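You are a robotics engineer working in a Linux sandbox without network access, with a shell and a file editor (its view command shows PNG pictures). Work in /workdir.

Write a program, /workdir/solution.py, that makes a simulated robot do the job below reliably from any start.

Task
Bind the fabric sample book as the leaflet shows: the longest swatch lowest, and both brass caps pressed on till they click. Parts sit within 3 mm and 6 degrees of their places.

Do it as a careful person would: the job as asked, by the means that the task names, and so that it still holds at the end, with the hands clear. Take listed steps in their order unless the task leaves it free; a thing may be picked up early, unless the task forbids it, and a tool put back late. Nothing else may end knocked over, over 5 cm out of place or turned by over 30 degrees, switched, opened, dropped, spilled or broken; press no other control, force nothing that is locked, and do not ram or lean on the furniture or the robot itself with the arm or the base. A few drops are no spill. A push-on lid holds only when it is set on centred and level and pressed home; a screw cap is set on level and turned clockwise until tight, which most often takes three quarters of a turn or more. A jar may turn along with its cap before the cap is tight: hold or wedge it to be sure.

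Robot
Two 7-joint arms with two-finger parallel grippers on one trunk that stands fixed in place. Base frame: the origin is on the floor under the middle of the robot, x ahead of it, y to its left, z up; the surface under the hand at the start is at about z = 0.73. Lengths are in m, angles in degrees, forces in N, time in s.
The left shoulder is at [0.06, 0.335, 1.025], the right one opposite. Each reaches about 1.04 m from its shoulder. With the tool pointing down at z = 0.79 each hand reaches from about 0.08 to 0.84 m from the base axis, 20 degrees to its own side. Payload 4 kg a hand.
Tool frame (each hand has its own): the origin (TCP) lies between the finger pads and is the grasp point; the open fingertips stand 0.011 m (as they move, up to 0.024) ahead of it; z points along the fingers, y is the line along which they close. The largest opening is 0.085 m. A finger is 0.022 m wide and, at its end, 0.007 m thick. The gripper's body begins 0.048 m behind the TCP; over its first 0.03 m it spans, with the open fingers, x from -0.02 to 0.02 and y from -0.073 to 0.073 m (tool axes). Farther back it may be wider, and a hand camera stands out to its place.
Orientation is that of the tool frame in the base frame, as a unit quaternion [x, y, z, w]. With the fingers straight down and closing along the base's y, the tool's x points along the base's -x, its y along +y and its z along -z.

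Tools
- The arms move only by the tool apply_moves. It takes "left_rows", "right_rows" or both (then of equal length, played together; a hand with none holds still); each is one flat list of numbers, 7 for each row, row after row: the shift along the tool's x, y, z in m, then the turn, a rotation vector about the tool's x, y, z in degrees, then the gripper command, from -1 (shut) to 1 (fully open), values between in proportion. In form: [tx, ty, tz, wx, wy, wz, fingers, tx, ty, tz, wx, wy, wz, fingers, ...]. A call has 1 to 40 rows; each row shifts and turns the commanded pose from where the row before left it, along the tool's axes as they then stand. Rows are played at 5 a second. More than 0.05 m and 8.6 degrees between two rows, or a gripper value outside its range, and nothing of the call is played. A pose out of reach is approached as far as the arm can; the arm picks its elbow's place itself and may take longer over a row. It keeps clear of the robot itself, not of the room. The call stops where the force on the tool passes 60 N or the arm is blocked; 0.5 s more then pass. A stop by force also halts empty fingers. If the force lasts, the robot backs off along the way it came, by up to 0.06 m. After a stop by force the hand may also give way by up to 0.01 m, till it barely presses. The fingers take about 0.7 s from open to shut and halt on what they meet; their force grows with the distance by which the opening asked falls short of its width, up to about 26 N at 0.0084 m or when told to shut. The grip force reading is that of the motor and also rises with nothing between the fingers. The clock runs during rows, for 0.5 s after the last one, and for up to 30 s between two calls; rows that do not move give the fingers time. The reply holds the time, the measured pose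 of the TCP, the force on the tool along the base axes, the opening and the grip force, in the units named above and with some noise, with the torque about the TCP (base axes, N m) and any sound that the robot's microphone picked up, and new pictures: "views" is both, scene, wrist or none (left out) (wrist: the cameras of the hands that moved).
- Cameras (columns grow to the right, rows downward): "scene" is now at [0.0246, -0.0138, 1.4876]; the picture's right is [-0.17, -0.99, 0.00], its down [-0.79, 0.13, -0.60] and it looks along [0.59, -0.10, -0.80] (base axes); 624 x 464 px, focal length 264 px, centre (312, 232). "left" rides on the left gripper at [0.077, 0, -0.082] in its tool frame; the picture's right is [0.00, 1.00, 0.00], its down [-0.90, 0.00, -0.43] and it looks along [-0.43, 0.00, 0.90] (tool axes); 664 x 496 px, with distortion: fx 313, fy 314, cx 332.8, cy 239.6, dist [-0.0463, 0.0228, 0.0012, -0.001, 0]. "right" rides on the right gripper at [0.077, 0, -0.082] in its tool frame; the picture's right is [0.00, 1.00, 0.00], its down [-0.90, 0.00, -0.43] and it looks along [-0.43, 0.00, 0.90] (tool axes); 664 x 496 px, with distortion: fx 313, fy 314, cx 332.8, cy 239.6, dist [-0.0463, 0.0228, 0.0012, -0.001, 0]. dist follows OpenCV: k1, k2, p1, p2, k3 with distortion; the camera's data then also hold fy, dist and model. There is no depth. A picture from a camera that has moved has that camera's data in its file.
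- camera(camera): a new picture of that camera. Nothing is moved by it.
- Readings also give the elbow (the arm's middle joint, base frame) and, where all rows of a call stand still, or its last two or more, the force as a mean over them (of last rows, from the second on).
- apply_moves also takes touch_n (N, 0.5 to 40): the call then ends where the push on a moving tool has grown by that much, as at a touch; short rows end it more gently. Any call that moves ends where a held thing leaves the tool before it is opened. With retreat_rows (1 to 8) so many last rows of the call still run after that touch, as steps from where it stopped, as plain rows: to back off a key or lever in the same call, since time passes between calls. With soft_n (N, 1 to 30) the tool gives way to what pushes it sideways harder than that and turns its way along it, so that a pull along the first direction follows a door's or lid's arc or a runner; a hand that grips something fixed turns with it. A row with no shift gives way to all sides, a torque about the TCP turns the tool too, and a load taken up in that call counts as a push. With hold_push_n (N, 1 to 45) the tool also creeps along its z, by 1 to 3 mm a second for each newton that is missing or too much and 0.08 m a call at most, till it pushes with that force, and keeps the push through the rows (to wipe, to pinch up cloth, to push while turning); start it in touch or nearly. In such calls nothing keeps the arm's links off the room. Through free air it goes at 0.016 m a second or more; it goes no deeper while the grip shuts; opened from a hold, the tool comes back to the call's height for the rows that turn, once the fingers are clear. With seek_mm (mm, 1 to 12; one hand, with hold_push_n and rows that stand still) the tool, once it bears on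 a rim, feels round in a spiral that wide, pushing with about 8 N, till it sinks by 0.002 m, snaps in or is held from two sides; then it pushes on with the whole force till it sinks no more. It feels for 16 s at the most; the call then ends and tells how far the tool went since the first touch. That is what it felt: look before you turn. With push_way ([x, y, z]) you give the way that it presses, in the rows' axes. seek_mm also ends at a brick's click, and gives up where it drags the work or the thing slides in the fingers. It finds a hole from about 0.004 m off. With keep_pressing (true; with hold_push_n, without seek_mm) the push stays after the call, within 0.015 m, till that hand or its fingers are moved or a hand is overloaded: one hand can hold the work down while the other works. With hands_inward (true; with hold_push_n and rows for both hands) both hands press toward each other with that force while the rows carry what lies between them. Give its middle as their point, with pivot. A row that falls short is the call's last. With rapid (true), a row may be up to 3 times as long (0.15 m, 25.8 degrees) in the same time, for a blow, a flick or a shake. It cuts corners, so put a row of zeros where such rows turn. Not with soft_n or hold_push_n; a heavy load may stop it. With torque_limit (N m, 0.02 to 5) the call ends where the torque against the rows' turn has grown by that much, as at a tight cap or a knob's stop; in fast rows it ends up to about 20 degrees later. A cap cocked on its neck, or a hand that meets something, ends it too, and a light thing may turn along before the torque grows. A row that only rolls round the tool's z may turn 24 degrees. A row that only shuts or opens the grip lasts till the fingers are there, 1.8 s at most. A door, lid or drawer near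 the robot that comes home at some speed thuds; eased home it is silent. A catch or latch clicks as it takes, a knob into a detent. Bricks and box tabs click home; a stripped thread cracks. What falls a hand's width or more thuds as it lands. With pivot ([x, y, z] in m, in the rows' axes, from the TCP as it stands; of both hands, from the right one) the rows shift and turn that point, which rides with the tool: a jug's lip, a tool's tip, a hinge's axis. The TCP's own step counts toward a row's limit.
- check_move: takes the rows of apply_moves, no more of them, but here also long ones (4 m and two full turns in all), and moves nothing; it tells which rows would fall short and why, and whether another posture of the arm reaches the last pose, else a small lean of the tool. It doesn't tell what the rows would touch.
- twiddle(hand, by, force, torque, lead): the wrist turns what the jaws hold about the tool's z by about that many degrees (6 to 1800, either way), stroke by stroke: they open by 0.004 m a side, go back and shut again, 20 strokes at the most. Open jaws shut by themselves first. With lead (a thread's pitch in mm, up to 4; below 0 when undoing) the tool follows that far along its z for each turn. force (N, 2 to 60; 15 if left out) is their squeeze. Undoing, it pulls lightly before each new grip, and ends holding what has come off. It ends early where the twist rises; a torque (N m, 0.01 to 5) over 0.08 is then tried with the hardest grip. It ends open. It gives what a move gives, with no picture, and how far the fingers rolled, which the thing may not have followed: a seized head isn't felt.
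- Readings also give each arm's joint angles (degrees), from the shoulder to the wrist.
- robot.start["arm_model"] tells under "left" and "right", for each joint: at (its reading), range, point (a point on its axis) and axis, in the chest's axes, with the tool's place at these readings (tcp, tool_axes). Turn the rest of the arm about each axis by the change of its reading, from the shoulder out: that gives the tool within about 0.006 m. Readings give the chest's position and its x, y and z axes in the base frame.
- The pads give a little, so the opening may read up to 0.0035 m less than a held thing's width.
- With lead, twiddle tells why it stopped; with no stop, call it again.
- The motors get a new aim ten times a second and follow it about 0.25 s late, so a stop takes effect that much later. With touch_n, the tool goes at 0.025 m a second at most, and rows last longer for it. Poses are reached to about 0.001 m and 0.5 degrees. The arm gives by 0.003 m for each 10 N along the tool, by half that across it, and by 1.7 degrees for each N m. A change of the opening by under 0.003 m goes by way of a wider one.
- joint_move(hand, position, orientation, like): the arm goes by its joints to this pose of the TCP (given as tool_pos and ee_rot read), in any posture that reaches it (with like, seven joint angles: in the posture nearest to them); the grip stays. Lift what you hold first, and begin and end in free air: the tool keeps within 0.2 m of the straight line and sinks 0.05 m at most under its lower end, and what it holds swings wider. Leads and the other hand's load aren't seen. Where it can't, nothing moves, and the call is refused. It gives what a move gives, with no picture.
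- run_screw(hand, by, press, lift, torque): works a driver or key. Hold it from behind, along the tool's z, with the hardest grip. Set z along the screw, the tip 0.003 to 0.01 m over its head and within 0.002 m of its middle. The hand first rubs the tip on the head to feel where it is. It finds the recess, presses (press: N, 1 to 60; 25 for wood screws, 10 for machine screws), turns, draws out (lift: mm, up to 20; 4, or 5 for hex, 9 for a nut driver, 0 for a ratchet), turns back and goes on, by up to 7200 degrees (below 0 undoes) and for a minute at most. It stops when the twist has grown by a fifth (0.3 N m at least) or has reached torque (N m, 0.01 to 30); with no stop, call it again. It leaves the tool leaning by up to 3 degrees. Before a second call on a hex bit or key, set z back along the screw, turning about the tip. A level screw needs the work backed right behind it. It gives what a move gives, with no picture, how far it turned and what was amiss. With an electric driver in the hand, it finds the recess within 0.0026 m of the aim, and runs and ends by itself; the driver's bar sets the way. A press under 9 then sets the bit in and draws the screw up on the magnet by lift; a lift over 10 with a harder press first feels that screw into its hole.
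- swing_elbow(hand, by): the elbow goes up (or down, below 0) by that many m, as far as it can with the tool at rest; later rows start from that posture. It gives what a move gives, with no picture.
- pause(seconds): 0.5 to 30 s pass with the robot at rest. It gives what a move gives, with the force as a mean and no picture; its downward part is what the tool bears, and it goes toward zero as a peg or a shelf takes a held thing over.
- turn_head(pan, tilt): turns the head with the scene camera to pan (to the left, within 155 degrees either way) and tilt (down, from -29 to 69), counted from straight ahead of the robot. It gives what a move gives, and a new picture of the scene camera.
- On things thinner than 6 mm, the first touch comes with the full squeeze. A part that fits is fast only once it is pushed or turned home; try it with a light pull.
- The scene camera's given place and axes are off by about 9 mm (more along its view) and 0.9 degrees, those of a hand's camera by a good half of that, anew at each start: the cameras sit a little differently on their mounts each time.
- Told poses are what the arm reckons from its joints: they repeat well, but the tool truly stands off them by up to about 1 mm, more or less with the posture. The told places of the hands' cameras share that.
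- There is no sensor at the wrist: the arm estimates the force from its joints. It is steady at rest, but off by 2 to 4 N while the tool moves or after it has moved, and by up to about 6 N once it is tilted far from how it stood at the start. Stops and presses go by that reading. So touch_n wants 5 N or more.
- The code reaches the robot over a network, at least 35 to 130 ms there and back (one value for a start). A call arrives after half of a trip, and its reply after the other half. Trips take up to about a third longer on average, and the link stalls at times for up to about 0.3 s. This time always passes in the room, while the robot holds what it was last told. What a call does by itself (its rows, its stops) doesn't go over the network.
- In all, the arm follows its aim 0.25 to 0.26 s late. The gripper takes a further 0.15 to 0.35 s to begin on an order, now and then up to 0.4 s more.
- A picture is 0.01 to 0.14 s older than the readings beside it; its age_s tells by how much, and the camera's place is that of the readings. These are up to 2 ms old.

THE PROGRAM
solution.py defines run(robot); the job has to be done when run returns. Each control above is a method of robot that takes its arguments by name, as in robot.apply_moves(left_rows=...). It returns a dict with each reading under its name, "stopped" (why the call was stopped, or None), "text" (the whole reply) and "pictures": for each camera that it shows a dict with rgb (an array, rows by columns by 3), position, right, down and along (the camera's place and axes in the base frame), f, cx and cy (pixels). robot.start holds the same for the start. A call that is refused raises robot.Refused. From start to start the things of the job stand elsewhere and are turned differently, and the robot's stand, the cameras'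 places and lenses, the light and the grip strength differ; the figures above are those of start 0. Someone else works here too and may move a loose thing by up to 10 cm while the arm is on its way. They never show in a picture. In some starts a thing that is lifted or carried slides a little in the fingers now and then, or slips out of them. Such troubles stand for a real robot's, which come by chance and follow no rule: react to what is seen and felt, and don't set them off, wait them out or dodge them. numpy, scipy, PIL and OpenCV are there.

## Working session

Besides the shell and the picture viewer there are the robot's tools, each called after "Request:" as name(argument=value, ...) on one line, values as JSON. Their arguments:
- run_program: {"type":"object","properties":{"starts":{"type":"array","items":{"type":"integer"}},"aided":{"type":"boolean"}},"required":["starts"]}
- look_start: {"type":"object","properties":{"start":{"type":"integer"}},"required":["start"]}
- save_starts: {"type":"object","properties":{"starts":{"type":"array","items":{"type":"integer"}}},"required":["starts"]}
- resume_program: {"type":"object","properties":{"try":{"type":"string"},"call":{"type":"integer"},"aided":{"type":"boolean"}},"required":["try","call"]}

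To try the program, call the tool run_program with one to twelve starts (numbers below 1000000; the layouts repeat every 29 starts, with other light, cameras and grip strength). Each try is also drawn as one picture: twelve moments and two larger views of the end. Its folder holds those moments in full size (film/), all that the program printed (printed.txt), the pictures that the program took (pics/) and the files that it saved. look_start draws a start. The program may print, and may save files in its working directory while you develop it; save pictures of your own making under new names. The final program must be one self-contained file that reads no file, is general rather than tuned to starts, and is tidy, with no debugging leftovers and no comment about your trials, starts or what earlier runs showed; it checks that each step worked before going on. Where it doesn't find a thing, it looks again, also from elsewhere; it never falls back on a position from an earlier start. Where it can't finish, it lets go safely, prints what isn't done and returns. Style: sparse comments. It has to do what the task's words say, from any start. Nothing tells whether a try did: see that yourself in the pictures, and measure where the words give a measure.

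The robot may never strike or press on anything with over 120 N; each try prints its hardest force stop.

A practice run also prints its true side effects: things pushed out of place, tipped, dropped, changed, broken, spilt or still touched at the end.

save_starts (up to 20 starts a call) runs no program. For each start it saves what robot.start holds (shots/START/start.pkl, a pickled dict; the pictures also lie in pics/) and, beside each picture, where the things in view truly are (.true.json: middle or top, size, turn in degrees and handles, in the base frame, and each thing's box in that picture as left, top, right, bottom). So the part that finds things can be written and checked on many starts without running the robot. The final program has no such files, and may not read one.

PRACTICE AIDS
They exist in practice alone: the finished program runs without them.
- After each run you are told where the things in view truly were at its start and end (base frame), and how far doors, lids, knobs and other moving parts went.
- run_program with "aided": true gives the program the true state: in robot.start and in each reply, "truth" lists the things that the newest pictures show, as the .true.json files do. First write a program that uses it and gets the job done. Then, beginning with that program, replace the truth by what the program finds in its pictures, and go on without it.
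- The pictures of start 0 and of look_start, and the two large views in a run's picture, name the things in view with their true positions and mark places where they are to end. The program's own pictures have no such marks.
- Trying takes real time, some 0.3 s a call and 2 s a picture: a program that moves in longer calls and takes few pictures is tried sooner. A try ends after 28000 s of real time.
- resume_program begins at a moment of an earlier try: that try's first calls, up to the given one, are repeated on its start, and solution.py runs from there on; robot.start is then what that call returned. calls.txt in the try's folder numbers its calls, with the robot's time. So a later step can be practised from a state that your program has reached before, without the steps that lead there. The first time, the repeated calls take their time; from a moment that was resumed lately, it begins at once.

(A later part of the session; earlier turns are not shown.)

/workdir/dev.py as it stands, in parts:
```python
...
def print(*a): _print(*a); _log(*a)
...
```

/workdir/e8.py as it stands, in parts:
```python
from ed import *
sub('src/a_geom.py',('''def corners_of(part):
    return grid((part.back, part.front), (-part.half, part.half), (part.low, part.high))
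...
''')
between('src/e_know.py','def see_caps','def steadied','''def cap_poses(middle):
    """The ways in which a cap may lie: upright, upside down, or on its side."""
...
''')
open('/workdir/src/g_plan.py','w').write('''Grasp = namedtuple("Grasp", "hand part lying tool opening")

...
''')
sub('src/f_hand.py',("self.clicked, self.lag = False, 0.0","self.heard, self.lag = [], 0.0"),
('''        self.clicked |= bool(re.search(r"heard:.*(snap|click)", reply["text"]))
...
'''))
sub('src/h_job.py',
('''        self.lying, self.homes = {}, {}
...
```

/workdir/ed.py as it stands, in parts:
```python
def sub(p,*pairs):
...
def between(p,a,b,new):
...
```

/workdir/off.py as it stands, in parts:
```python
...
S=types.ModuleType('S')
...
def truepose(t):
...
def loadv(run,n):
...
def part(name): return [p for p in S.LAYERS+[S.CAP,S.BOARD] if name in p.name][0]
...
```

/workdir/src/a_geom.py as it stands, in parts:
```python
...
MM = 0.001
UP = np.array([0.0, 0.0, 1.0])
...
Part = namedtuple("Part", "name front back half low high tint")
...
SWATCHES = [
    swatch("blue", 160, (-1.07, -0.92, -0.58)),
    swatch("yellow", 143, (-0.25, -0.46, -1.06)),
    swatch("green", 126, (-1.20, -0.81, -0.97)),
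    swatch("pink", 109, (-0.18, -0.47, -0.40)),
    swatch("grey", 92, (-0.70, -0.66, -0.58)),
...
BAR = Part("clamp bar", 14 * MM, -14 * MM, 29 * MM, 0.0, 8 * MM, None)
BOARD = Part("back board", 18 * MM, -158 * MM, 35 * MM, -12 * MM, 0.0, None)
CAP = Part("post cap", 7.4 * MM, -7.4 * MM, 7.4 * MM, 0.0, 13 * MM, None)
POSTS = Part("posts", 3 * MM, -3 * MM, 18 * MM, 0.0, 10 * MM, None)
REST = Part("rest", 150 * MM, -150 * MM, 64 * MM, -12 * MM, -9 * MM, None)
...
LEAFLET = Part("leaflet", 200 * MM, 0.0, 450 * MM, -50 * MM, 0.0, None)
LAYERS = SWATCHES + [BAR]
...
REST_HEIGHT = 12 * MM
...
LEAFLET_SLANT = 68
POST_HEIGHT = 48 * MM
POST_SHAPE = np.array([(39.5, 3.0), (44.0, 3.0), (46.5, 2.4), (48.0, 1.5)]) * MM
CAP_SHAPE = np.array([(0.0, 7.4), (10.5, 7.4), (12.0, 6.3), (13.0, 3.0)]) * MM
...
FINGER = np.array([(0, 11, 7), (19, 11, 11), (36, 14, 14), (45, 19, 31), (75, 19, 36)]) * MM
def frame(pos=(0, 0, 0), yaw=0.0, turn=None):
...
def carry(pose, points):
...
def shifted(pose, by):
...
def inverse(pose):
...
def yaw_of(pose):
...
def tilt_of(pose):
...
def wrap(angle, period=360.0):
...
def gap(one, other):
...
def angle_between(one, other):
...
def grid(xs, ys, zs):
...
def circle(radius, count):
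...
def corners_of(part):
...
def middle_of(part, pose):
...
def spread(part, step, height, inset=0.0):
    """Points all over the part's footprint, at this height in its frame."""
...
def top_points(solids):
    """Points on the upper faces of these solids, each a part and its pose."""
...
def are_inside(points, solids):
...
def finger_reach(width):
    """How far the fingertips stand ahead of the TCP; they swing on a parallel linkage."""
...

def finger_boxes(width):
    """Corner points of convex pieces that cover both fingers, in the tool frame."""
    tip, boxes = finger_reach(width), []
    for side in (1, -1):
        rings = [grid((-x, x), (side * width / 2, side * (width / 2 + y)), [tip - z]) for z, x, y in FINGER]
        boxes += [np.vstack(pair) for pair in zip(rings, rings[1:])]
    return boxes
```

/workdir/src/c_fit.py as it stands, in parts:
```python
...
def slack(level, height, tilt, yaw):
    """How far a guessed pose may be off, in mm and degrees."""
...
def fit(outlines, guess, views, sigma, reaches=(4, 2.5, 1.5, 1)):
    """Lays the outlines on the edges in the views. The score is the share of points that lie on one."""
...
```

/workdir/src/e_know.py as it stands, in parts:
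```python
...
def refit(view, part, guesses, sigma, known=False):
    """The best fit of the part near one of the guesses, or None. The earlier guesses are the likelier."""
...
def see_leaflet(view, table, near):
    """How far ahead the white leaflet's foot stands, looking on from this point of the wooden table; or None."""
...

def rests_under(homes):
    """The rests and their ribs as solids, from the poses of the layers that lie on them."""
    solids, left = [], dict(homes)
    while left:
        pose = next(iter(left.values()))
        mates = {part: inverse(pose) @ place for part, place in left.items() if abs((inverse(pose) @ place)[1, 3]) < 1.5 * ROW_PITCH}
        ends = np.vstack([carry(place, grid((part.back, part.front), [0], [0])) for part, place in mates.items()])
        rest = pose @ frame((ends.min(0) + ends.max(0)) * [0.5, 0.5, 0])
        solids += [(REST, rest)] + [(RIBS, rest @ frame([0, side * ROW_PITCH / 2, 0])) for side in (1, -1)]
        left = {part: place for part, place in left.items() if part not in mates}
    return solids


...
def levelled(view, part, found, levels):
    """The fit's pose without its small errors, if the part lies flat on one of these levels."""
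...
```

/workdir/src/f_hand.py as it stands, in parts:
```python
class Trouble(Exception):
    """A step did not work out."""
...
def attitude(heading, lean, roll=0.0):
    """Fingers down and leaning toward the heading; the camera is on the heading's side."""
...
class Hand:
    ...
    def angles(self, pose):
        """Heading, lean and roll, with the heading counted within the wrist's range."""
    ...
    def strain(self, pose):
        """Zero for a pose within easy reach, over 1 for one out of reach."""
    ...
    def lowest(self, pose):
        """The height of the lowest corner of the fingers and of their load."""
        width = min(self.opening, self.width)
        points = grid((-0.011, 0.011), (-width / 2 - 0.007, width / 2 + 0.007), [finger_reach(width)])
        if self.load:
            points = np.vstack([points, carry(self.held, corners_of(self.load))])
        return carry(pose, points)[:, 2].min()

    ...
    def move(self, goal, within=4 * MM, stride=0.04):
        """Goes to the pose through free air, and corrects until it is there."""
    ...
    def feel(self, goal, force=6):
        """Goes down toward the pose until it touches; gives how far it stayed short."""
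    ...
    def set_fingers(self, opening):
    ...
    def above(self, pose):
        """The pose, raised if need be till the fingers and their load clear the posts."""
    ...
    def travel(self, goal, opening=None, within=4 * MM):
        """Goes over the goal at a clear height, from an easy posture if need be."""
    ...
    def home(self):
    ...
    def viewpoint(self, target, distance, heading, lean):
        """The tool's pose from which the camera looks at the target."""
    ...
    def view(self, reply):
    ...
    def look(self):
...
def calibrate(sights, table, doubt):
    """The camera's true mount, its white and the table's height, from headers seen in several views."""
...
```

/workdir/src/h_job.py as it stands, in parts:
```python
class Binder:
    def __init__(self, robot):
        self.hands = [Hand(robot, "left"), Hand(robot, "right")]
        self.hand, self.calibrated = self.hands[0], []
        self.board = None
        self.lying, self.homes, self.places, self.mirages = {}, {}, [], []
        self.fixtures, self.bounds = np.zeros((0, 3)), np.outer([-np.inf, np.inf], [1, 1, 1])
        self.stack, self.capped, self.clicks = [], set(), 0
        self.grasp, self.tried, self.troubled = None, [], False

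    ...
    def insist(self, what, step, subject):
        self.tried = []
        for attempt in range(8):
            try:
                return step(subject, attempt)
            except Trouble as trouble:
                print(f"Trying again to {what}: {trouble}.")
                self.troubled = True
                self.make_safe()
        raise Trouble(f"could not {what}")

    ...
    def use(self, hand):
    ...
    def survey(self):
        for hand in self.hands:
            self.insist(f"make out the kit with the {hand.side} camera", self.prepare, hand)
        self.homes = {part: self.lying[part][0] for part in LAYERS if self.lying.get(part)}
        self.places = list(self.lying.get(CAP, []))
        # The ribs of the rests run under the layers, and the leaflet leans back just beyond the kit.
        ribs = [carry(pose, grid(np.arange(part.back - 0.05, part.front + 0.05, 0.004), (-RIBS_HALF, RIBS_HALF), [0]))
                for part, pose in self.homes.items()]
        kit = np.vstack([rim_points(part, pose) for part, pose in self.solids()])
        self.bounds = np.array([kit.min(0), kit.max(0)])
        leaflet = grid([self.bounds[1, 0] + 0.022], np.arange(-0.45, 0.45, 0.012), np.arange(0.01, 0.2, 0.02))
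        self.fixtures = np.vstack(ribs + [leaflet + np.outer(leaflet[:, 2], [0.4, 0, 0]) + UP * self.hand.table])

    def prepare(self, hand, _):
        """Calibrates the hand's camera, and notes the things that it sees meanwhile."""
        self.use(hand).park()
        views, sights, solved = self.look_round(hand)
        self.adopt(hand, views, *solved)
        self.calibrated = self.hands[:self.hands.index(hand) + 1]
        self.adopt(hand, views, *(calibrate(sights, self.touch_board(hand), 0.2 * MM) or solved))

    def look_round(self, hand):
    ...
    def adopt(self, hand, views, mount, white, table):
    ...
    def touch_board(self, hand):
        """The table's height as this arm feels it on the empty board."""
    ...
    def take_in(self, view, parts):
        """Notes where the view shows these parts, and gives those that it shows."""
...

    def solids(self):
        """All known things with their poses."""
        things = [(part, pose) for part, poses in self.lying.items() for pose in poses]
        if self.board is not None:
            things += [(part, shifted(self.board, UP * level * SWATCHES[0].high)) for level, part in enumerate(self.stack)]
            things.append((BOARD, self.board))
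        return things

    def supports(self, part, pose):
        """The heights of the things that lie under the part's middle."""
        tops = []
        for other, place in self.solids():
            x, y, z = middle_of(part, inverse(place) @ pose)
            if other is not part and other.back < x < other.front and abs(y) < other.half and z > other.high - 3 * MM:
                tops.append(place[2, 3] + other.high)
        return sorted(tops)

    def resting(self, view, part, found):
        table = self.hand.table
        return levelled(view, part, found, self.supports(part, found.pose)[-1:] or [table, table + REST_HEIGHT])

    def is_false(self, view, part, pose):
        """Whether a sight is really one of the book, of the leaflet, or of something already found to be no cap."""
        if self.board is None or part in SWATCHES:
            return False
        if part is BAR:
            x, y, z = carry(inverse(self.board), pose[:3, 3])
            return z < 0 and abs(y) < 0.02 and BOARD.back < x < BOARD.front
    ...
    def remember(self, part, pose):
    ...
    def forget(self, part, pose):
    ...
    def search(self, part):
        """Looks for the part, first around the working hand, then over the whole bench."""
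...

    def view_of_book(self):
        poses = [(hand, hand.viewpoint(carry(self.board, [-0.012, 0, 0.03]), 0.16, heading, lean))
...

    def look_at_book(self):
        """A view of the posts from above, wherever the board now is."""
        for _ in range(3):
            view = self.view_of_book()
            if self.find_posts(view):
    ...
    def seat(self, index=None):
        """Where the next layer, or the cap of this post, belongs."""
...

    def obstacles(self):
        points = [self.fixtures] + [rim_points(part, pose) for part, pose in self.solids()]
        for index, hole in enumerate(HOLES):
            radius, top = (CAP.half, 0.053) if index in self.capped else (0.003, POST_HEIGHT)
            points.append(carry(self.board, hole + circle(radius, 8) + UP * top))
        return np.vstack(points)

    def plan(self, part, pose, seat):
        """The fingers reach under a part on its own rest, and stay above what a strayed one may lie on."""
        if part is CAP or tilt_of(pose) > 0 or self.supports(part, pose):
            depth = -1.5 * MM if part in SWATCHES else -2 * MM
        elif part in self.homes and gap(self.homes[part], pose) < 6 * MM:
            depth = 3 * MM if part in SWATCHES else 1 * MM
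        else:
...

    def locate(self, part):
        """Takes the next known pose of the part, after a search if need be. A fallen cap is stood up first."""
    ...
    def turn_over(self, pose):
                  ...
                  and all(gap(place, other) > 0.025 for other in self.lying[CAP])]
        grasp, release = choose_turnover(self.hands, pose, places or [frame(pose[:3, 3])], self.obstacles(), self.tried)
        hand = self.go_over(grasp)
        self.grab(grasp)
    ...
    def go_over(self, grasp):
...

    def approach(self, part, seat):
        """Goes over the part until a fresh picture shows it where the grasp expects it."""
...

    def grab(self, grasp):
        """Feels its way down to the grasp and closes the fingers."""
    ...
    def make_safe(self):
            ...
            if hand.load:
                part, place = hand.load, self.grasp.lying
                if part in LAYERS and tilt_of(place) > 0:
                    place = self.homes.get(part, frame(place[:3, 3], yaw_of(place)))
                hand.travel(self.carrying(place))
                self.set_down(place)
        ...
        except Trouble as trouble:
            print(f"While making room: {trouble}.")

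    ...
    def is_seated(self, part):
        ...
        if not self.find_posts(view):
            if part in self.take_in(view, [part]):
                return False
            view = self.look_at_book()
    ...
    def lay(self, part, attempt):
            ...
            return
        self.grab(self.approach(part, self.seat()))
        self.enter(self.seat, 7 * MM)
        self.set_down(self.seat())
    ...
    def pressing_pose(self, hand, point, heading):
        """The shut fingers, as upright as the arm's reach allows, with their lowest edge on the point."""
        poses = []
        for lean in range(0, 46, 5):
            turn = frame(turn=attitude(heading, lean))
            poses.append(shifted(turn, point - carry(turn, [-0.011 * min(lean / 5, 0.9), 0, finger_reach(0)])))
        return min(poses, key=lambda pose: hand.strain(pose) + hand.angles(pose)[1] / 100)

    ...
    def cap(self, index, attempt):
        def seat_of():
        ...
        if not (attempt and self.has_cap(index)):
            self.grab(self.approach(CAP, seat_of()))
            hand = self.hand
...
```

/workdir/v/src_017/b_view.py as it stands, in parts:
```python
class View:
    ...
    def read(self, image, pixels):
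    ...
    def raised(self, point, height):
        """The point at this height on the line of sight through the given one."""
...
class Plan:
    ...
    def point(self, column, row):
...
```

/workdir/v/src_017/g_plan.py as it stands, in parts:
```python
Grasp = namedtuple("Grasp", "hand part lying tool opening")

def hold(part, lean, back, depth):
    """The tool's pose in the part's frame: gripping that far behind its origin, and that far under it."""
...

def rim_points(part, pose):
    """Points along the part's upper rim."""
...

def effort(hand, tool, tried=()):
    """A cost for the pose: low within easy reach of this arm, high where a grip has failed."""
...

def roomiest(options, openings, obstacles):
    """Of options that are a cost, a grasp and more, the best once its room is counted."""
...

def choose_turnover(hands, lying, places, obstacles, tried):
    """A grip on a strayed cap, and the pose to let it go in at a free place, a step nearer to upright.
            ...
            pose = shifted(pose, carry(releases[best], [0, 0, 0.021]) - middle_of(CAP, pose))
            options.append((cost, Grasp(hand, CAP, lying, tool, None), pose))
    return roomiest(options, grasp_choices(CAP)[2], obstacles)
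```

View /workdir/v/a.png

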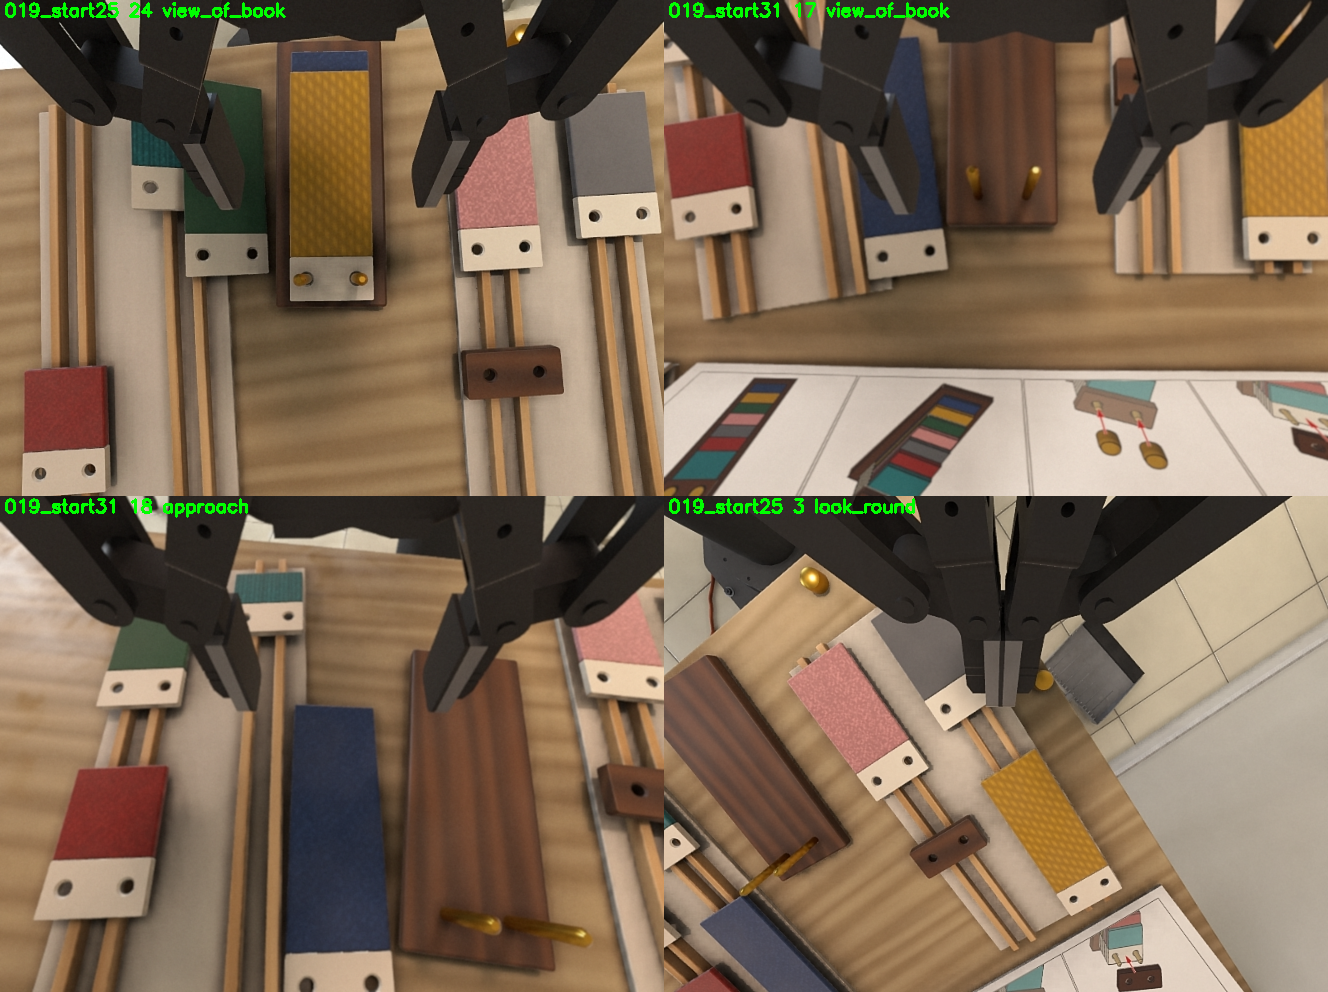

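```bash
cd /workdir && cp -r src v/src_020 && python - <<'E'
from ed import *
sub('src/a_geom.py',
('POSTS = Part("posts", 3 * MM, -3 * MM, 18 * MM, 0.0, 10 * MM, None)','POSTS = Part("posts", 3 * MM, -3 * MM, 18 * MM, 0.0, 48 * MM, None)'),
('POST_HEIGHT = 48 * MM\n','POST_HEIGHT = POSTS.high\n'),
('''def finger_boxes(width):''','''def fingertips(width):
    return grid((-11 * MM, 11 * MM), (-width / 2 - 7 * MM, width / 2 + 7 * MM), [finger_reach(width)])


def finger_boxes(width):'''),
)
sub('src/f_hand.py',
('''        width = min(self.opening, self.width)
        points = grid((-0.011, 0.011), (-width / 2 - 0.007, width / 2 + 0.007), [finger_reach(width)])
''','''        points = fingertips(min(self.opening, self.width))
'''))
sub('src/e_know.py',
('''def rests_under(homes):''','''def leaflet_at(foot, table):
    return LEAFLET, frame([foot, 0, table], turn=Rotation.from_euler("y", -LEAFLET_SLANT, degrees=True))


def rests_under(homes):'''))
between('src/g_plan.py','Grasp =','def hold','''Grasp = namedtuple("Grasp", "hand part lying tool opening direct", defaults=[True])


''')
between('src/g_plan.py','def rim_points','def effort','''def poking(point, heading, lean):
    """The tool's pose with the lowest edge of the shut fingers on the point."""
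    turn = frame(turn=attitude(heading, lean))
    return shifted(turn, point - carry(turn, [-11 * MM * min(lean / 5, 0.9), 0, finger_reach(0)]))


def clearance(tool, opening, closed, obstacles):
    """How near the hand comes to the obstacles as it goes down to the pose and closes."""
    height = obstacles[:, 2] - carry(tool, fingertips(closed))[:, 2].min()
    distance = np.linalg.norm((obstacles - tool[:3, 3])[:, :2], axis=1)
    near = obstacles[(height > -3 * MM) & (distance < np.minimum(0.07 + 1.2 * height, 0.18))]
    swept = np.vstack([near - UP * rise * MM for rise in (0, 5, 11, 19, 30, 45)] + [tool[:3, 3] - UP])
    x, y, z = carry(inverse(tool), swept).T
    back = finger_reach(closed) - z
    half, thick = (np.interp(back, FINGER[:, 0], FINGER[:, k]) for k in (1, 2))
    # Heights are known better than places, so room under the fingertips counts for more.
    fingers = np.max([np.abs(x) - half, np.abs(y) - opening / 2 - thick, closed / 2 - np.abs(y), -back, -3 * back], 0)
    body = np.max([np.abs(x) - 0.022, np.abs(y) - 0.073, z + 0.048], 0)
    wrist = np.maximum(np.hypot(x, y) - 0.045, z + 0.078)
    camera = np.linalg.norm([x - 0.077, y, z + 0.092], axis=0) - 0.033
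    return float(np.min([fingers, body, wrist, camera]))


def crowding(tool, opening, closed, obstacles):
    room = clearance(tool, opening, closed, obstacles)
    return max(5 * MM - room, 0) / (1.5 * MM) + 5 * (room < 0) if room > -2.5 * MM else np.inf


''')
between('src/g_plan.py','def roomiest','def choose_turnover','''def roomiest(options, obstacles):
    """Of options that are a cost, a grasp and more, the best once its room is counted; or None."""
    best, least = None, 25.0
    for option in sorted(options, key=lambda option: option[0]):
        cost, grasp = option[:2]
        if cost < least:
            cost += crowding(grasp.tool, grasp.opening, 2 * grasp.part.half, obstacles)
            if cost < least:
                best, least = option[1:], cost
    return best


def grasp_choices(part):
    """The turns about the vertical, the grip places and the openings that suit a part."""
    if part is CAP:
        return range(-180, 180, 20), np.array([0, 4, -4]) * MM, [30 * MM, 24 * MM]
    openings = 2 * part.half + np.array([16, 10, 6]) * MM
    if part is BAR:
        return (0, 180), np.array([0, 6, -6]) * MM, openings
    return [0], np.arange(-5 * MM, -part.back - 7 * MM, 10 * MM), openings


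def rightings(part, pose):
    """Turns about the lower edge of a part that lies aslant, which bring the hand nearer to upright."""
    side, roll = np.sign(pose[2, 1]), abs(np.degrees(np.arcsin(np.clip(pose[2, 1], -1, 1))))
    edge = frame([0, -side * part.half, 0])
    return [(angle, edge @ frame(turn=Rotation.from_euler("x", -side * angle, degrees=True)) @ inverse(edge))
            for angle in (0, 10, 20) if angle < roll + 2]


def choose_grasp(hands, part, lying, depth, seat, home, obstacles, tried):
    """The arm and grip with the most room, or None. An awkward grip serves only to bring the part back home."""
    turns, backs, openings = grasp_choices(part)
    # A shallow grip on a swatch holds best with the fingers nearly upright, near its middle.
    best_lean, best_back = (20, 0) if part not in SWATCHES else (10, -0.4 * (part.front + part.back)) if depth < 0 else (20, 15 * MM)
    poses = [(pose, *righting) for pose in (lying @ frame(yaw=turn) for turn in turns) for righting in rightings(part, pose)]
    options = []
    for hand, lean, back, (pose, angle, righting) in itertools.product(hands, (20, 27, 13, 34, 6, 41, 0, -10, -20), backs, poses):
        grip = righting @ hold(part, lean, back, depth)
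        direct = lean >= 0 and back < 70 * MM and angle == 0 and hand.strain(seat @ grip) < 1
        goal, tool = seat if direct else home, pose @ grip
        if goal is None or hand.strain(goal @ grip) >= 1:
            continue
        _, true_lean, roll = hand.angles(tool)
        cost = (effort(hand, tool, tried) + 3 * hand.strain(goal @ grip) ** 2 + 1.5 * (not direct) + abs(lean - best_lean) / 14
                + abs(back - best_back) / (0.04 if part in SWATCHES else 0.005) + angle / 15
                + max(abs(true_lean - 20) - 25, 0) / 5 + max(abs(roll) - 20, 0) / 10)
        for rank, opening in enumerate(openings):
            tips = carry(tool, np.vstack([fingertips(opening), fingertips(2 * part.half)]))
            lift = max(hand.table + 0.7 * MM - tips[:, 2].min(), 0)
            options.append((cost + 0.5 * rank + 2 * lift / MM, Grasp(hand, part, pose, shifted(tool, UP * lift), opening, direct)))
    return (roomiest(options, obstacles) or [None])[0]


''')
sub('src/g_plan.py',
('''            options.append((cost, Grasp(hand, CAP, lying, tool, None), pose))
    return roomiest(options, grasp_choices(CAP)[2], obstacles)
''','''            options += [(cost + 0.5 * rank, Grasp(hand, CAP, lying, tool, opening), pose)
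                        for rank, opening in enumerate(grasp_choices(CAP)[2])]
    return roomiest(options, obstacles)


def hindrance(part, pose, solids, margin):
    """How much is in the way of two fingers beside the part, at its freest place; zero if they fit."""
    sides = part.half + np.linspace(3 * MM, 10 * MM + margin, 4)
    beside = grid(np.linspace(-1, 1, 5) * (11 * MM + margin), np.r_[sides, -sides], [0])
    feet = carry(pose, beside - grasp_choices(part)[1][:, None, None] * [1, 0, 0])
    feet[..., 2] = np.maximum(feet[..., 2], carry(pose, corners_of(part))[:, 2].min())
    inside = np.any([are_inside(feet.reshape(-1, 3) + UP * rise * MM, solids) for rise in (2.5, 6.5, 10.5, 14.5)], 0)
    return inside.reshape(feet.shape[:2]).sum(1).min()


def slide_path(part, pose, way, solids, bounds):
    """The poses that the part takes when it slides this way along what it brushes, until it is stopped."""
    def straying(place):
        middle, margin = middle_of(part, place)[:2], [0.085 if part is BOARD else 0.02, 0.02]
        return np.max([bounds[0, :2] + margin - middle, middle + margin - bounds[1, :2]], initial=0)

    body = np.vstack([spread(part, 4 * MM, height, 1 * MM) for height in (part.low + 2 * MM, part.high - 1 * MM)])
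    path, touching = [pose], are_inside(carry(pose, body), solids).sum()
    for _ in range(32):
        steps = [shifted(path[-1], (5 * way + aside * np.cross(UP, way)) * MM) for aside in (0, 1.5, -1.5)]
        counts = [are_inside(carry(step, body), solids).sum() for step in steps]
        step = steps[np.argmin(counts)]
        if min(counts) > touching + 4 or straying(step) > straying(pose) + 2 * MM:
            break
        path.append(step)
    return path


def best_slides(mover, start, count, solids, bounds, hindrance_at):
    """For each way that the mover can slide: a cost, that way, and the shift that is best along it."""
    for way in carry(frame(yaw=yaw_of(start)), circle(1.0, count)):
        stops = [(2 * np.sqrt(hindrance_at(stop)) + gap(start, stop) / 0.05, way, (stop - start)[:3, 3])
                 for stop in slide_path(mover, start, way, solids, bounds)[3:]]
        yield from sorted(stops, key=lambda stop: stop[0])[:1]


def book_slides(hands, part, pose, board, others, bounds):
    """Ways to take the book by its posts and slide it away from the part."""
    def hindrance_at(stop):
        return hindrance(part, pose, others + [(BOARD, stop)], 4 * MM)

    for cost, _, shift in best_slides(BOARD, board, 8, others + [(part, pose)], bounds, hindrance_at):
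        for hand, turn, lean in itertools.product(hands, (0, 180), (10, 20, 30, 40)):
            tool = board @ frame(yaw=turn) @ hold(POSTS, lean, 0, -36 * MM)
            yield cost + lean / 50, Grasp(hand, POSTS, board, tool, 2 * POSTS.half + 14 * MM), shift


def shoves(hands, part, pose, others, bounds):
    """Ways to push the part by an edge with shut fingers. Leaning fingers would ride up on what lies ahead of them."""
    stances = [(0, 0)] + [(turn, lean) for turn in (90, -90, 180) for lean in (0, 10, 20, 30)]
    for cost, way, shift in best_slides(part, pose, 4, others, bounds, lambda stop: hindrance(part, stop, others, 4 * MM)):
        inward = np.round(way @ frame(yaw=yaw_of(pose))[:3, :3])
        edge = carry(pose, [(part.front + part.back) / 2, 0, 1.5 * MM] - inward * [(part.front - part.back) / 2, part.half, 0])
        for hand, (turn, lean) in itertools.product(hands, stances):
            tool = poking(edge, np.degrees(np.arctan2(way[1], way[0])) + turn, lean)
            tool = shifted(tool, -way * (((carry(tool, fingertips(0)) - edge) @ way).max() + 5 * MM))
            yield cost + 1 + lean / 30, Grasp(hand, part, pose, tool, 0.0), shift + 5 * MM * way


def choose_shift(options, obstacles, tried):
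    """Of ways to slide something, the one that is easiest for the hand all along; or None."""
    best, least = None, 30.0
    for cost, grasp, shift in options:
        points = obstacles[grasp.part]
        cost += effort(grasp.hand, grasp.tool, 2 * tried) + effort(grasp.hand, shifted(grasp.tool, shift))
        if cost < least:
            cost += max(crowding(shifted(grasp.tool, share * shift), grasp.opening, grasp.opening / 2, points) for share in (0, 0.5, 1))
        if cost < least:
            best, least = (grasp, shift), cost
    return best
'''))

H='src/h_job.py'
sub(H,
('''        self.fixtures, self.bounds = np.zeros((0, 3)), np.outer([-np.inf, np.inf], [1, 1, 1])''','''        self.fixtures, self.bounds = [], np.outer([-np.inf, np.inf], [1, 1, 1])'''),
('''        self.grasp, self.tried, self.troubled = None, [], False''','''        self.grasp, self.tried, self.shifts, self.troubled = None, [], [], False'''),
('''        self.tried = []
        for attempt in range(8):''','''        self.tried, self.shifts = [], []
        for attempt in range(10):'''),
('''        self.adopt(hand, views, *(calibrate(sights, self.touch_board(hand), 0.2 * MM) or solved))
''','''        table = self.touch_board(hand)
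        board = self.board
        self.adopt(hand, views, *(calibrate(sights, table, 0.2 * MM) or solved))
        self.board = frame([*board[:2, 3], hand.table - BOARD.low], yaw_of(board))
'''),
)
between(H,"        self.homes = {part: self.lying","    def prepare",'''        self.homes = {part: self.lying[part][0] for part in LAYERS if self.lying.get(part)}
        if BAR in self.homes:
            self.homes[BAR] = frame(self.homes[BAR][:3, 3], wrap(yaw_of(self.homes[BAR]), 180))
        self.places = list(self.lying.get(CAP, []))
        kit = np.vstack([carry(pose, corners_of(part)) for part, pose in self.solids()])
        self.bounds = np.array([kit.min(0), kit.max(0)])
        self.fixtures = rests_under(self.homes) + [leaflet_at(self.bounds[1, 0] + 0.022, self.hand.table)]

''')
between(H,"    def solids","    def supports",'''    def loose(self):
        return [(part, pose) for part, poses in self.lying.items() for pose in poses]

    def solids(self):
        """All known things of the kit, with their poses."""
        if self.board is None:
            return self.loose()
        layers = [(part, shifted(self.board, UP * level * SWATCHES[0].high)) for level, part in enumerate(self.stack)]
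        caps = [(CAP, self.seat(index)) for index in self.capped]
        return self.loose() + [(BOARD, self.board), (POSTS, self.board)] + layers + caps

''')
between(H,"    def resting","    def is_false",'''    def resting(self, view, part, found):
        """The pose of a part, made level unless it lies partly on the plate of a rest."""
        table = self.hand.table
        on_plate = are_inside(np.array([[*middle_of(part, found.pose)[:2], table + 1.5 * MM]]), self.fixtures)[0]
        levels = self.supports(part, found.pose)[-1:] or [table + on_plate * (REST.high - REST.low), table + REST_HEIGHT]
        pose = levelled(view, part, found, levels)
        sunk = are_inside(carry(pose, spread(part, 6 * MM, 2 * MM, 4 * MM)), self.fixtures).sum() > 3
        return found.pose if sunk else pose

''')
between(H,"    def view_of_book","    def look_at_book",'''    def view_of(self, place):
        """A close view of this place from above."""
        target = carry(frame(place[:3, 3], yaw_of(place)), [-0.012, 0, 0.03])
        poses = [(hand, hand.viewpoint(target, 0.16, heading, lean))
                 for hand in self.calibrated for heading in (yaw_of(place), 0) for lean in (22, 32, 42)]
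        hand, pose = min(poses, key=lambda item: 3 * item[0].strain(item[1]) + (item[0] is not self.hand))
        self.use(hand).travel(pose, 0.07)
        return hand.look()

''')
s=open('/workdir/'+H).read().replace("self.view_of_book()","self.view_of(self.board)"); open('/workdir/'+H,'w').write(s)
between(H,"    def obstacles","    def locate",'''    def obstacles(self):
        return top_points(self.solids() + self.fixtures)

    def is_home(self, part, pose):
        return part in self.homes and gap(self.homes[part], pose) < 6 * MM and tilt_of(pose) == 0

    def plan(self, hands, part, pose, seat):
        """The fingers reach under a part on its own rest, and stay above what a strayed one may lie on."""
        deep, shallow = (3 * MM, -1.5 * MM) if part in SWATCHES else (1 * MM, -2 * MM)
        depth = deep if self.is_home(part, pose) else shallow
        return choose_grasp(hands, part, pose, depth, seat, self.homes.get(part), self.obstacles(), self.tried)

''')
sub(H,('''        grasp, release = choose_turnover(self.hands, pose, places or [frame(pose[:3, 3])], self.obstacles(), self.tried)
''','''        choice = choose_turnover(self.hands, pose, places or [frame(pose[:3, 3])], self.obstacles(), self.tried)
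        if choice is None:
            raise Trouble("the cap lies where no arm can take it")
        grasp, release = choice
'''))
between(H,"    def approach","    def grab",'''    def confirm(self, view, part, pose):
        """The pose in which the view shows the part near the expected one, or None."""
        guesses = [shifted(pose, view.raised(pose[:3, 3], pose[2, 3] + rise) - pose[:3, 3])
                   for rise in ([0] if part is CAP else [0, 0.006, -0.006, 0.012, -0.012])]
        found = refit(view, part, guesses, slack(3, 0.5, 1, 1) if part is CAP else slack(3, 4, 1 if part is BAR else 4, 3))
        if found and found.score > (0.6 if part is BAR else 0.7):
            return self.resting(view, part, found)
        self.take_in(view, [part])
        return None

    def approach(self, part, seat_of):
        """Goes over the part until a fresh picture shows it where the grasp expects it, with room for the fingers."""
        for _ in range(10):
            pose = self.locate(part)
            grasp = self.plan(self.hands, part, pose, seat_of())
            seen = self.confirm(self.go_over(grasp).look() if grasp else self.view_of(pose), part, pose)
            if seen is None:
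                continue
            agreed = gap(seen, pose) < 4 * MM and angle_between(seen, pose) < 4
            if agreed and grasp:
                grasp = None if self.is_wedged(part, seen) else self.plan([grasp.hand], part, seen, seat_of())
            if agreed and grasp:
                self.go_over(grasp)
                return grasp
            if agreed and part is CAP:
                raise Trouble("the cap lies where no arm can take it")
            if agreed:
                self.make_room(part, seen)
            else:
                self.remember(part, seen)
        raise Trouble(f"the {part.name} could not be made ready to take")

    def is_wedged(self, part, pose):
        """Whether a strayed layer lies too close to other things, or grips on it keep failing."""
        if part is CAP or self.is_home(part, pose):
            return False
        return len(self.tried) > 2 * len(self.shifts) + 1 \\
            or len(self.shifts) < 3 and hindrance(part, pose, self.solids() + self.fixtures, 1 * MM) > 0

    def make_room(self, part, pose):
        """Slides the book away from a wedged layer, or pushes the layer to a freer place."""
        far_side = np.array([self.bounds[1, 0], pose[1, 3], self.hand.table])
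        foot = see_leaflet(self.view_of(frame(far_side)), self.hand.table, far_side)
        if foot:
            self.fixtures[-1] = leaflet_at(foot, self.hand.table)
        self.look_at_book()
        self.forget(part, pose)
        apart, around = self.loose() + self.fixtures, self.solids() + self.fixtures
        options = [*book_slides(self.hands, part, pose, self.board, apart, self.bounds),
                   *shoves(self.hands, part, pose, around, self.bounds)]
        choice = choose_shift(options, {POSTS: top_points(apart + [(part, pose)]), part: top_points(around)}, self.shifts)
        self.remember(part, pose)
        self.shifts.append(choice[0].tool if choice else pose)
        if choice:
            print(f"Making room around the {part.name}.")
            shift = self.slide(*choice)
            if choice[0].part is POSTS:
                self.board = shifted(self.board, shift)
            else:
                self.remember(part, shifted(pose, shift * (1 - 5 * MM / max(np.linalg.norm(shift), 5 * MM))))

    def slide(self, grasp, shift):
        """Goes down to the grasp and moves sideways with shut fingers; gives how far it went."""
        hand = self.go_over(grasp)
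        hand.move(shifted(grasp.tool, UP * 16 * MM), 1 * MM, 0.02)
        if hand.feel(shifted(grasp.tool, -UP * 2.5 * MM)) > 6 * MM:
            raise Trouble("the fingers met something while making room")
        hand.move(shifted(hand.pose, UP * 1.2 * MM), 0.7 * MM)
        hand.set_fingers(0.0)
        start = hand.pose
        hand.step(shifted(start, shift), 0.005, touch_n=12)
        hand.set_fingers(grasp.opening)
        shift = (hand.pose - start)[:3, 3] * [1, 1, 0]
        hand.step(shifted(hand.pose, -2 * MM * shift / max(np.linalg.norm(shift), MM)))
        hand.rise()
        return shift

''')
sub(H,
('''                part, place = hand.load, self.grasp.lying
                if part in LAYERS and tilt_of(place) > 0:
                    place = self.homes.get(part, frame(place[:3, 3], yaw_of(place)))
''','''                part, place = hand.load, self.grasp.lying
                if part in LAYERS:
                    place = self.homes.get(part, frame(place[:3, 3], yaw_of(place)))
'''),
('''print(f"While making room: {trouble}.")''','''print(f"While clearing the hand: {trouble}.")'''),
('''            if part in self.take_in(view, [part]):
                return False''','''            if part in self.take_in(view, [part, BOARD]):
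                return False'''),
('''        self.grab(self.approach(part, self.seat()))
''','''        self.grab(self.approach(part, self.seat))
        if not self.grasp.direct:
            raise Trouble("it has to be laid on its rest and taken anew")
'''),
('''self.grab(self.approach(CAP, seat_of()))''','''self.grab(self.approach(CAP, seat_of))'''),
('''        poses = []
        for lean in range(0, 46, 5):
            turn = frame(turn=attitude(heading, lean))
            poses.append(shifted(turn, point - carry(turn, [-0.011 * min(lean / 5, 0.9), 0, finger_reach(0)])))
        return min''','''        poses = [poking(point, heading, lean) for lean in range(0, 46, 5)]
        return min'''),
)
E
./build.sh
```

```text
1881 solution.py
```

```bash
cd /workdir && wc -l src/* solution.py && grep -n "view_of_book\|rim_points\|RIBS_HALF" src/* dev.py; sed -n 1,60p src/h_job.py
```

```text
   161 src/a_geom.py
    87 src/b_view.py
   146 src/c_fit.py
   170 src/d_find.py
   195 src/e_know.py
   217 src/f_hand.py
   205 src/g_plan.py
   590 src/h_job.py
  1881 solution.py
  3652 total
class Binder:
    def __init__(self, robot):
        self.hands = [Hand(robot, "left"), Hand(robot, "right")]
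        self.hand, self.calibrated = self.hands[0], []
        self.board = None
        self.lying, self.homes, self.places, self.mirages = {}, {}, [], []
        self.fixtures, self.bounds = [], np.outer([-np.inf, np.inf], [1, 1, 1])
        self.stack, self.capped, self.clicks = [], set(), 0
        self.grasp, self.tried, self.shifts, self.troubled = None, [], [], False

    def bind(self):
        self.survey()
        for part in LAYERS:
            self.insist(f"put the {part.name} on the posts", self.lay, part)
            self.stack.append(part)
        for index in range(len(HOLES)):
            self.insist("press a cap on till it clicks", self.cap, index)
        if self.heard("pop"):
            for index in range(len(HOLES)):
                self.insist("press a loosened cap home", self.tighten, index)
        self.finish()

    def insist(self, what, step, subject):
        self.tried, self.shifts = [], []
        for attempt in range(10):
            try:
                return step(subject, attempt)
            except Trouble as trouble:
                print(f"Trying again to {what}: {trouble}.")
                self.troubled = True
                self.make_safe()
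        raise Trouble(f"could not {what}")

    def heard(self, *sounds):
        return sum(sound in sounds for hand in self.hands for sound in hand.heard)

    def use(self, hand):
        for other in self.hands:
            if other is not hand:
                other.park()
        self.hand = hand
        return hand

    def finish(self):
        self.make_safe()
        with contextlib.suppress(Trouble):
            if self.board is not None:
                self.hand.travel(self.hand.viewpoint(self.board[:3, 3], 0.38, 0, 40), within=0.01)

    # Finding things

    def survey(self):
        for hand in self.hands:
            self.insist(f"make out the kit with the {hand.side} camera", self.prepare, hand)
        self.homes = {part: self.lying[part][0] for part in LAYERS if self.lying.get(part)}
        if BAR in self.homes:
            self.homes[BAR] = frame(self.homes[BAR][:3, 3], wrap(yaw_of(self.homes[BAR]), 180))
        self.places = list(self.lying.get(CAP, []))
        kit = np.vstack([carry(pose, corners_of(part)) for part, pose in self.solids()])
        self.bounds = np.array([kit.min(0), kit.max(0)])
```

```bash
cd /workdir && cat tr.py mont.py; python - <<'E'
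from off import *
v=loadv('019_start25',3)
for t in v.d['truth']: print(t)
E
cat runs/019_start25/calls.txt | sed -n 115,123p | cut -c1-150; cat runs/019_start31/calls.txt | sed -n 74,82p | cut -c1-150
```

```text
import json,pickle,sys
def things(s):
    out={}
    for c in ['scene','left','right']:
        d=json.load(open(f'shots/{s}/pics/000_{c}.true.json'))
        for t in d['things']:
            out[(t['name'],tuple(t['centre']))]=t
    return list(out.values())
if __name__=='__main__':
  for s in range(29):
    st=pickle.load(open(f'shots/{s}/start.pkl','rb'))
    print('==',s,st['left_tool_pos'],st['right_tool_pos'],st['head pan, tilt'],st['chest position'])
    for t in things(s):
        if s<4 or any(k in t['name'] for k in ['board','rest','post cap','bar']):
            print('   ',t['name'],t['centre'],t['size'],t['yaw'])
import cv2,numpy as np,sys,glob
def mont(ims,cols,out,rot=False,scale=1):
    ims=[cv2.imread(i) if isinstance(i,str) else i for i in ims]
    if rot: ims=[cv2.rotate(i,cv2.ROTATE_180) for i in ims]
    if scale!=1: ims=[cv2.resize(i,None,fx=scale,fy=scale,interpolation=cv2.INTER_CUBIC if scale>1 else cv2.INTER_AREA) for i in ims]
    h=max(i.shape[0] for i in ims);w=max(i.shape[1] for i in ims)
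    ims=[cv2.copyMakeBorder(i,0,h-i.shape[0],0,w-i.shape[1],0) for i in ims]
    while len(ims)%cols: ims.append(np.zeros_like(ims[0]))
    cv2.imwrite(out,np.vstack([np.hstack(ims[i:i+cols]) for i in range(0,len(ims),cols)]))
{'name': 'sample book back board', 'centre': [0.564, 0.038, 0.76], 'size': [0.07, 0.176, 0.06], 'yaw': -95.0, 'tilt': 0, 'foot_top_z': [0.73, 0.79]}
{'name': 'blue twill swatch', 'centre': [0.717, -0.065, 0.744], 'size': [0.05, 0.16, 0.004], 'yaw': -92.0, 'tilt': 0, 'foot_top_z': [0.742, 0.746]}
{'name': 'yellow tweed swatch', 'centre': [0.745, 0.21, 0.744], 'size': [0.05, 0.143, 0.004], 'yaw': -92.0, 'tilt': 0, 'foot_top_z': [0.742, 0.746]}
{'name': 'green velvet swatch', 'centre': [0.573, -0.136, 0.744], 'size': [0.05, 0.126, 0.004], 'yaw': -92.0, 'tilt': 0, 'foot_top_z': [0.742, 0.746]}
{'name': 'pink linen swatch', 'centre': [0.585, 0.141, 0.744], 'size': [0.05, 0.109, 0.004], 'yaw': -92.0, 'tilt': 0, 'foot_top_z': [0.742, 0.746]}
{'name': 'grey wool swatch', 'centre': [0.58, 0.217, 0.744], 'size': [0.05, 0.092, 0.004], 'yaw': -92.0, 'tilt': 0, 'foot_top_z': [0.742, 0.746]}
{'name': 'red canvas swatch', 'centre': [0.713, -0.141, 0.744], 'size': [0.05, 0.075, 0.004], 'yaw': -92.0, 'tilt': 0, 'foot_top_z': [0.742, 0.746]}
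{'name': 'teal corduroy swatch', 'centre': [0.555, -0.06, 0.744], 'size': [0.05, 0.058, 0.004], 'yaw': -92.0, 'tilt': 0, 'foot_top_z': [0.742, 0.746]}
{'name': 'sample book clamp bar', 'centre': [0.702, 0.136, 0.746], 'size': [0.058, 0.028, 0.008], 'yaw': -92.0, 'tilt': 0, 'foot_top_z': [0.742, 0.75]}
{'name': 'brass post cap', 'centre': [0.486, 0.177, 0.736], 'size': [0.015, 0.015, 0.013], 'yaw': 64.0, 'tilt': 0, 'foot_top_z': [0.73, 0.743]}
{'name': 'brass post cap', 'centre': [0.637, 0.271, 0.736], 'size': [0.015, 0.015, 0.013], 'yaw': 48.0, 'tilt': 0, 'foot_top_z': [0.73, 0.743]}
{'name': 'ribbed card rest', 'centre': [0.674, 0.175, 0.736], 'size': [0.128, 0.3, 0.012], 'yaw': -92.0, 'tilt': 0, 'foot_top_z': [0.73, 0.742]}
{'name': 'black screw foot', 'centre': [0.715, -0.385, 0.841], 'size': [0.032, 0.032, 0.018], 'yaw': -90.0, 'tilt': 0, 'foot_top_z': [0.832, 0.85]}
{'name': 'brass leg ferrule', 'centre': [0.715, -0.385, 0.826], 'size': [0.026, 0.025, 0.01], 'yaw': -90.0, 'tilt': 0, 'foot_top_z': [0.821, 0.831]}
{'name': 'white leg bead', 'centre': [0.715, -0.385, 0.815], 'size': [0.034, 0.032, 0.012], 'yaw': -90.0, 'tilt': 0, 'foot_top_z': [0.809, 0.821]}
{'name': 'grey leg baluster', 'centre': [0.715, -0.385, 0.796], 'size': [0.042, 0.04, 0.026], 'yaw': -90.0, 'tilt': 0, 'foot_top_z': [0.783, 0.809]}
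115 178.8 s apply_moves
116 178.8 s check_move
117 181.0 s apply_moves
118 181.0 s check_move
119 182.0 s apply_moves
120 182.0 s camera
121 183.4 s check_move
122 184.4 s apply_moves
123 184.4 s camera
74 136.8 s check_move
75 137.9 s apply_moves
76 137.9 s camera
77 139.2 s check_move
78 140.7 s apply_moves
79 140.8 s camera
80 141.2 s check_move
81 142.9 s apply_moves
82 142.9 s camera
```

```bash
cd /workdir && cat > sim.py <<'E'
from off import *
import os,re
def layouts():
    out={}
    for d in sorted(glob.glob('runs/01[2-9]_start*')):
        s=int(re.search(r'start(\d+)',d).group(1))%29
        if s in out: continue
        T={}
        for n in range(1,14):
            try: tr=pickle.load(open(f'{d}/v{n:03d}.pkl','rb'))['truth']
            except FileNotFoundError: break
            for t in tr:
                k=t['name']
                if k in('brass post cap','ribbed card rest'):
                    if not any(kk[0]==k and np.linalg.norm(np.array(q['centre'])-t['centre'])<0.01 for kk,q in T.items()): T[(k,len(T))]=t
                else: T.setdefault((k,0),t)
        if sum('swatch' in k[0] for k in T)==7 and any('board' in k[0] for k in T) and any('clamp' in k[0] for k in T): out[s]=list(T.values())
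    return out
class R:
    Refused=Exception
    def __init__(s): s.start=pickle.load(open('shots/0/start.pkl','rb'))
def binder(T):
    b=S.Binder(R()); b.calibrated=b.hands
    for t in T:
        n=t['name']
        if 'swatch' in n: b.lying[part(n.split()[0])]=[truepose(t)]
        elif 'clamp bar' in n: b.lying[S.BAR]=[truepose(t)]
        elif 'post cap' in n: b.lying.setdefault(S.CAP,[]).append(S.frame([*t['centre'][:2],0.73]))
        elif 'board' in n: b.board=truepose(t)
    ins=b.insist; b.insist=lambda *a:None; b.survey(); b.insist=ins
    return b
if __name__=='__main__':
    L=layouts(); pickle.dump(L,open('v/layouts.pkl','wb')); print(sorted(L))
    for s,T in sorted(L.items()):
        b=binder(T)
        e=[]
        for t in T:
            if 'rest' in t['name']:
                P=min((p for q,p in b.fixtures if q is S.REST),key=lambda p:np.linalg.norm(p[:2,3]-t['centre'][:2]))
                e.append((np.round(S.carry(S.inverse(P),t['centre'])[:2]*1000).tolist(),t['size'][:2]))
        print(s,e,len(b.fixtures))
E
python sim.py
```

```text
[1, 2, 3, 4, 5, 6, 7, 8, 9, 10, 11, 12, 13, 14, 15, 16, 17, 18, 19, 20, 21, 22, 23, 24, 25, 26, 27, 28]
1 [([0.0, -0.0], [0.128, 0.3]), ([1.0, -0.0], [0.128, 0.3])] 7
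2 [([1.0, 1.0], [0.128, 0.3]), ([1.0, -0.0], [0.128, 0.3])] 7
3 [([-0.0, -1.0], [0.128, 0.3]), ([1.0, 0.0], [0.128, 0.3])] 7
4 [([0.0, 0.0], [0.128, 0.3]), ([1.0, -1.0], [0.128, 0.3])] 7
5 [([-1.0, -0.0], [0.128, 0.3]), ([0.0, -1.0], [0.128, 0.3])] 7
6 [([0.0, -1.0], [0.128, 0.3]), ([0.0, 0.0], [0.128, 0.3])] 7
7 [([0.0, 0.0], [0.128, 0.3]), ([0.0, 0.0], [0.128, 0.3])] 7
8 [([0.0, 0.0], [0.128, 0.3]), ([0.0, 0.0], [0.128, 0.3])] 7
9 [([0.0, 0.0], [0.128, 0.3]), ([1.0, 0.0], [0.128, 0.3])] 7
10 [([0.0, -0.0], [0.128, 0.3]), ([1.0, -1.0], [0.128, 0.3])] 7
11 [([0.0, -0.0], [0.128, 0.3]), ([1.0, 0.0], [0.128, 0.3])] 7
12 [([0.0, -1.0], [0.128, 0.3]), ([-0.0, 0.0], [0.128, 0.3])] 7
13 [([0.0, -0.0], [0.128, 0.3]), ([0.0, 0.0], [0.128, 0.3])] 7
14 [([0.0, 0.0], [0.128, 0.3]), ([1.0, 0.0], [0.128, 0.3])] 7
15 [([0.0, 0.0], [0.128, 0.3]), ([0.0, -0.0], [0.128, 0.3])] 7
16 [([0.0, 0.0], [0.128, 0.3]), ([1.0, -1.0], [0.128, 0.3])] 7
17 [([-1.0, -0.0], [0.128, 0.3]), ([0.0, -1.0], [0.128, 0.3])] 7
18 [([1.0, -0.0], [0.128, 0.3]), ([1.0, -0.0], [0.128, 0.3])] 7
19 [([0.0, 0.0], [0.128, 0.3]), ([1.0, 0.0], [0.128, 0.3])] 7
20 [([0.0, 0.0], [0.128, 0.3]), ([-0.0, 1.0], [0.128, 0.3])] 7
21 [([0.0, -0.0], [0.128, 0.3]), ([0.0, 0.0], [0.128, 0.3])] 7
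22 [([1.0, -1.0], [0.128, 0.3]), ([0.0, 0.0], [0.128, 0.3])] 7
23 [([0.0, 0.0], [0.128, 0.3]), ([1.0, 0.0], [0.128, 0.3])] 7
24 [([-0.0, 0.0], [0.128, 0.3]), ([1.0, -0.0], [0.128, 0.3])] 7
25 [([1.0, -0.0], [0.128, 0.3]), ([1.0, -0.0], [0.128, 0.3])] 7
26 [([0.0, 0.0], [0.128, 0.3]), ([1.0, 0.0], [0.128, 0.3])] 7
27 [([0.0, 0.0], [0.128, 0.3]), ([-1.0, -0.0], [0.128, 0.3])] 7
28 [([-0.0, 0.0], [0.128, 0.3]), ([0.0, 0.0], [0.128, 0.3])] 7
```

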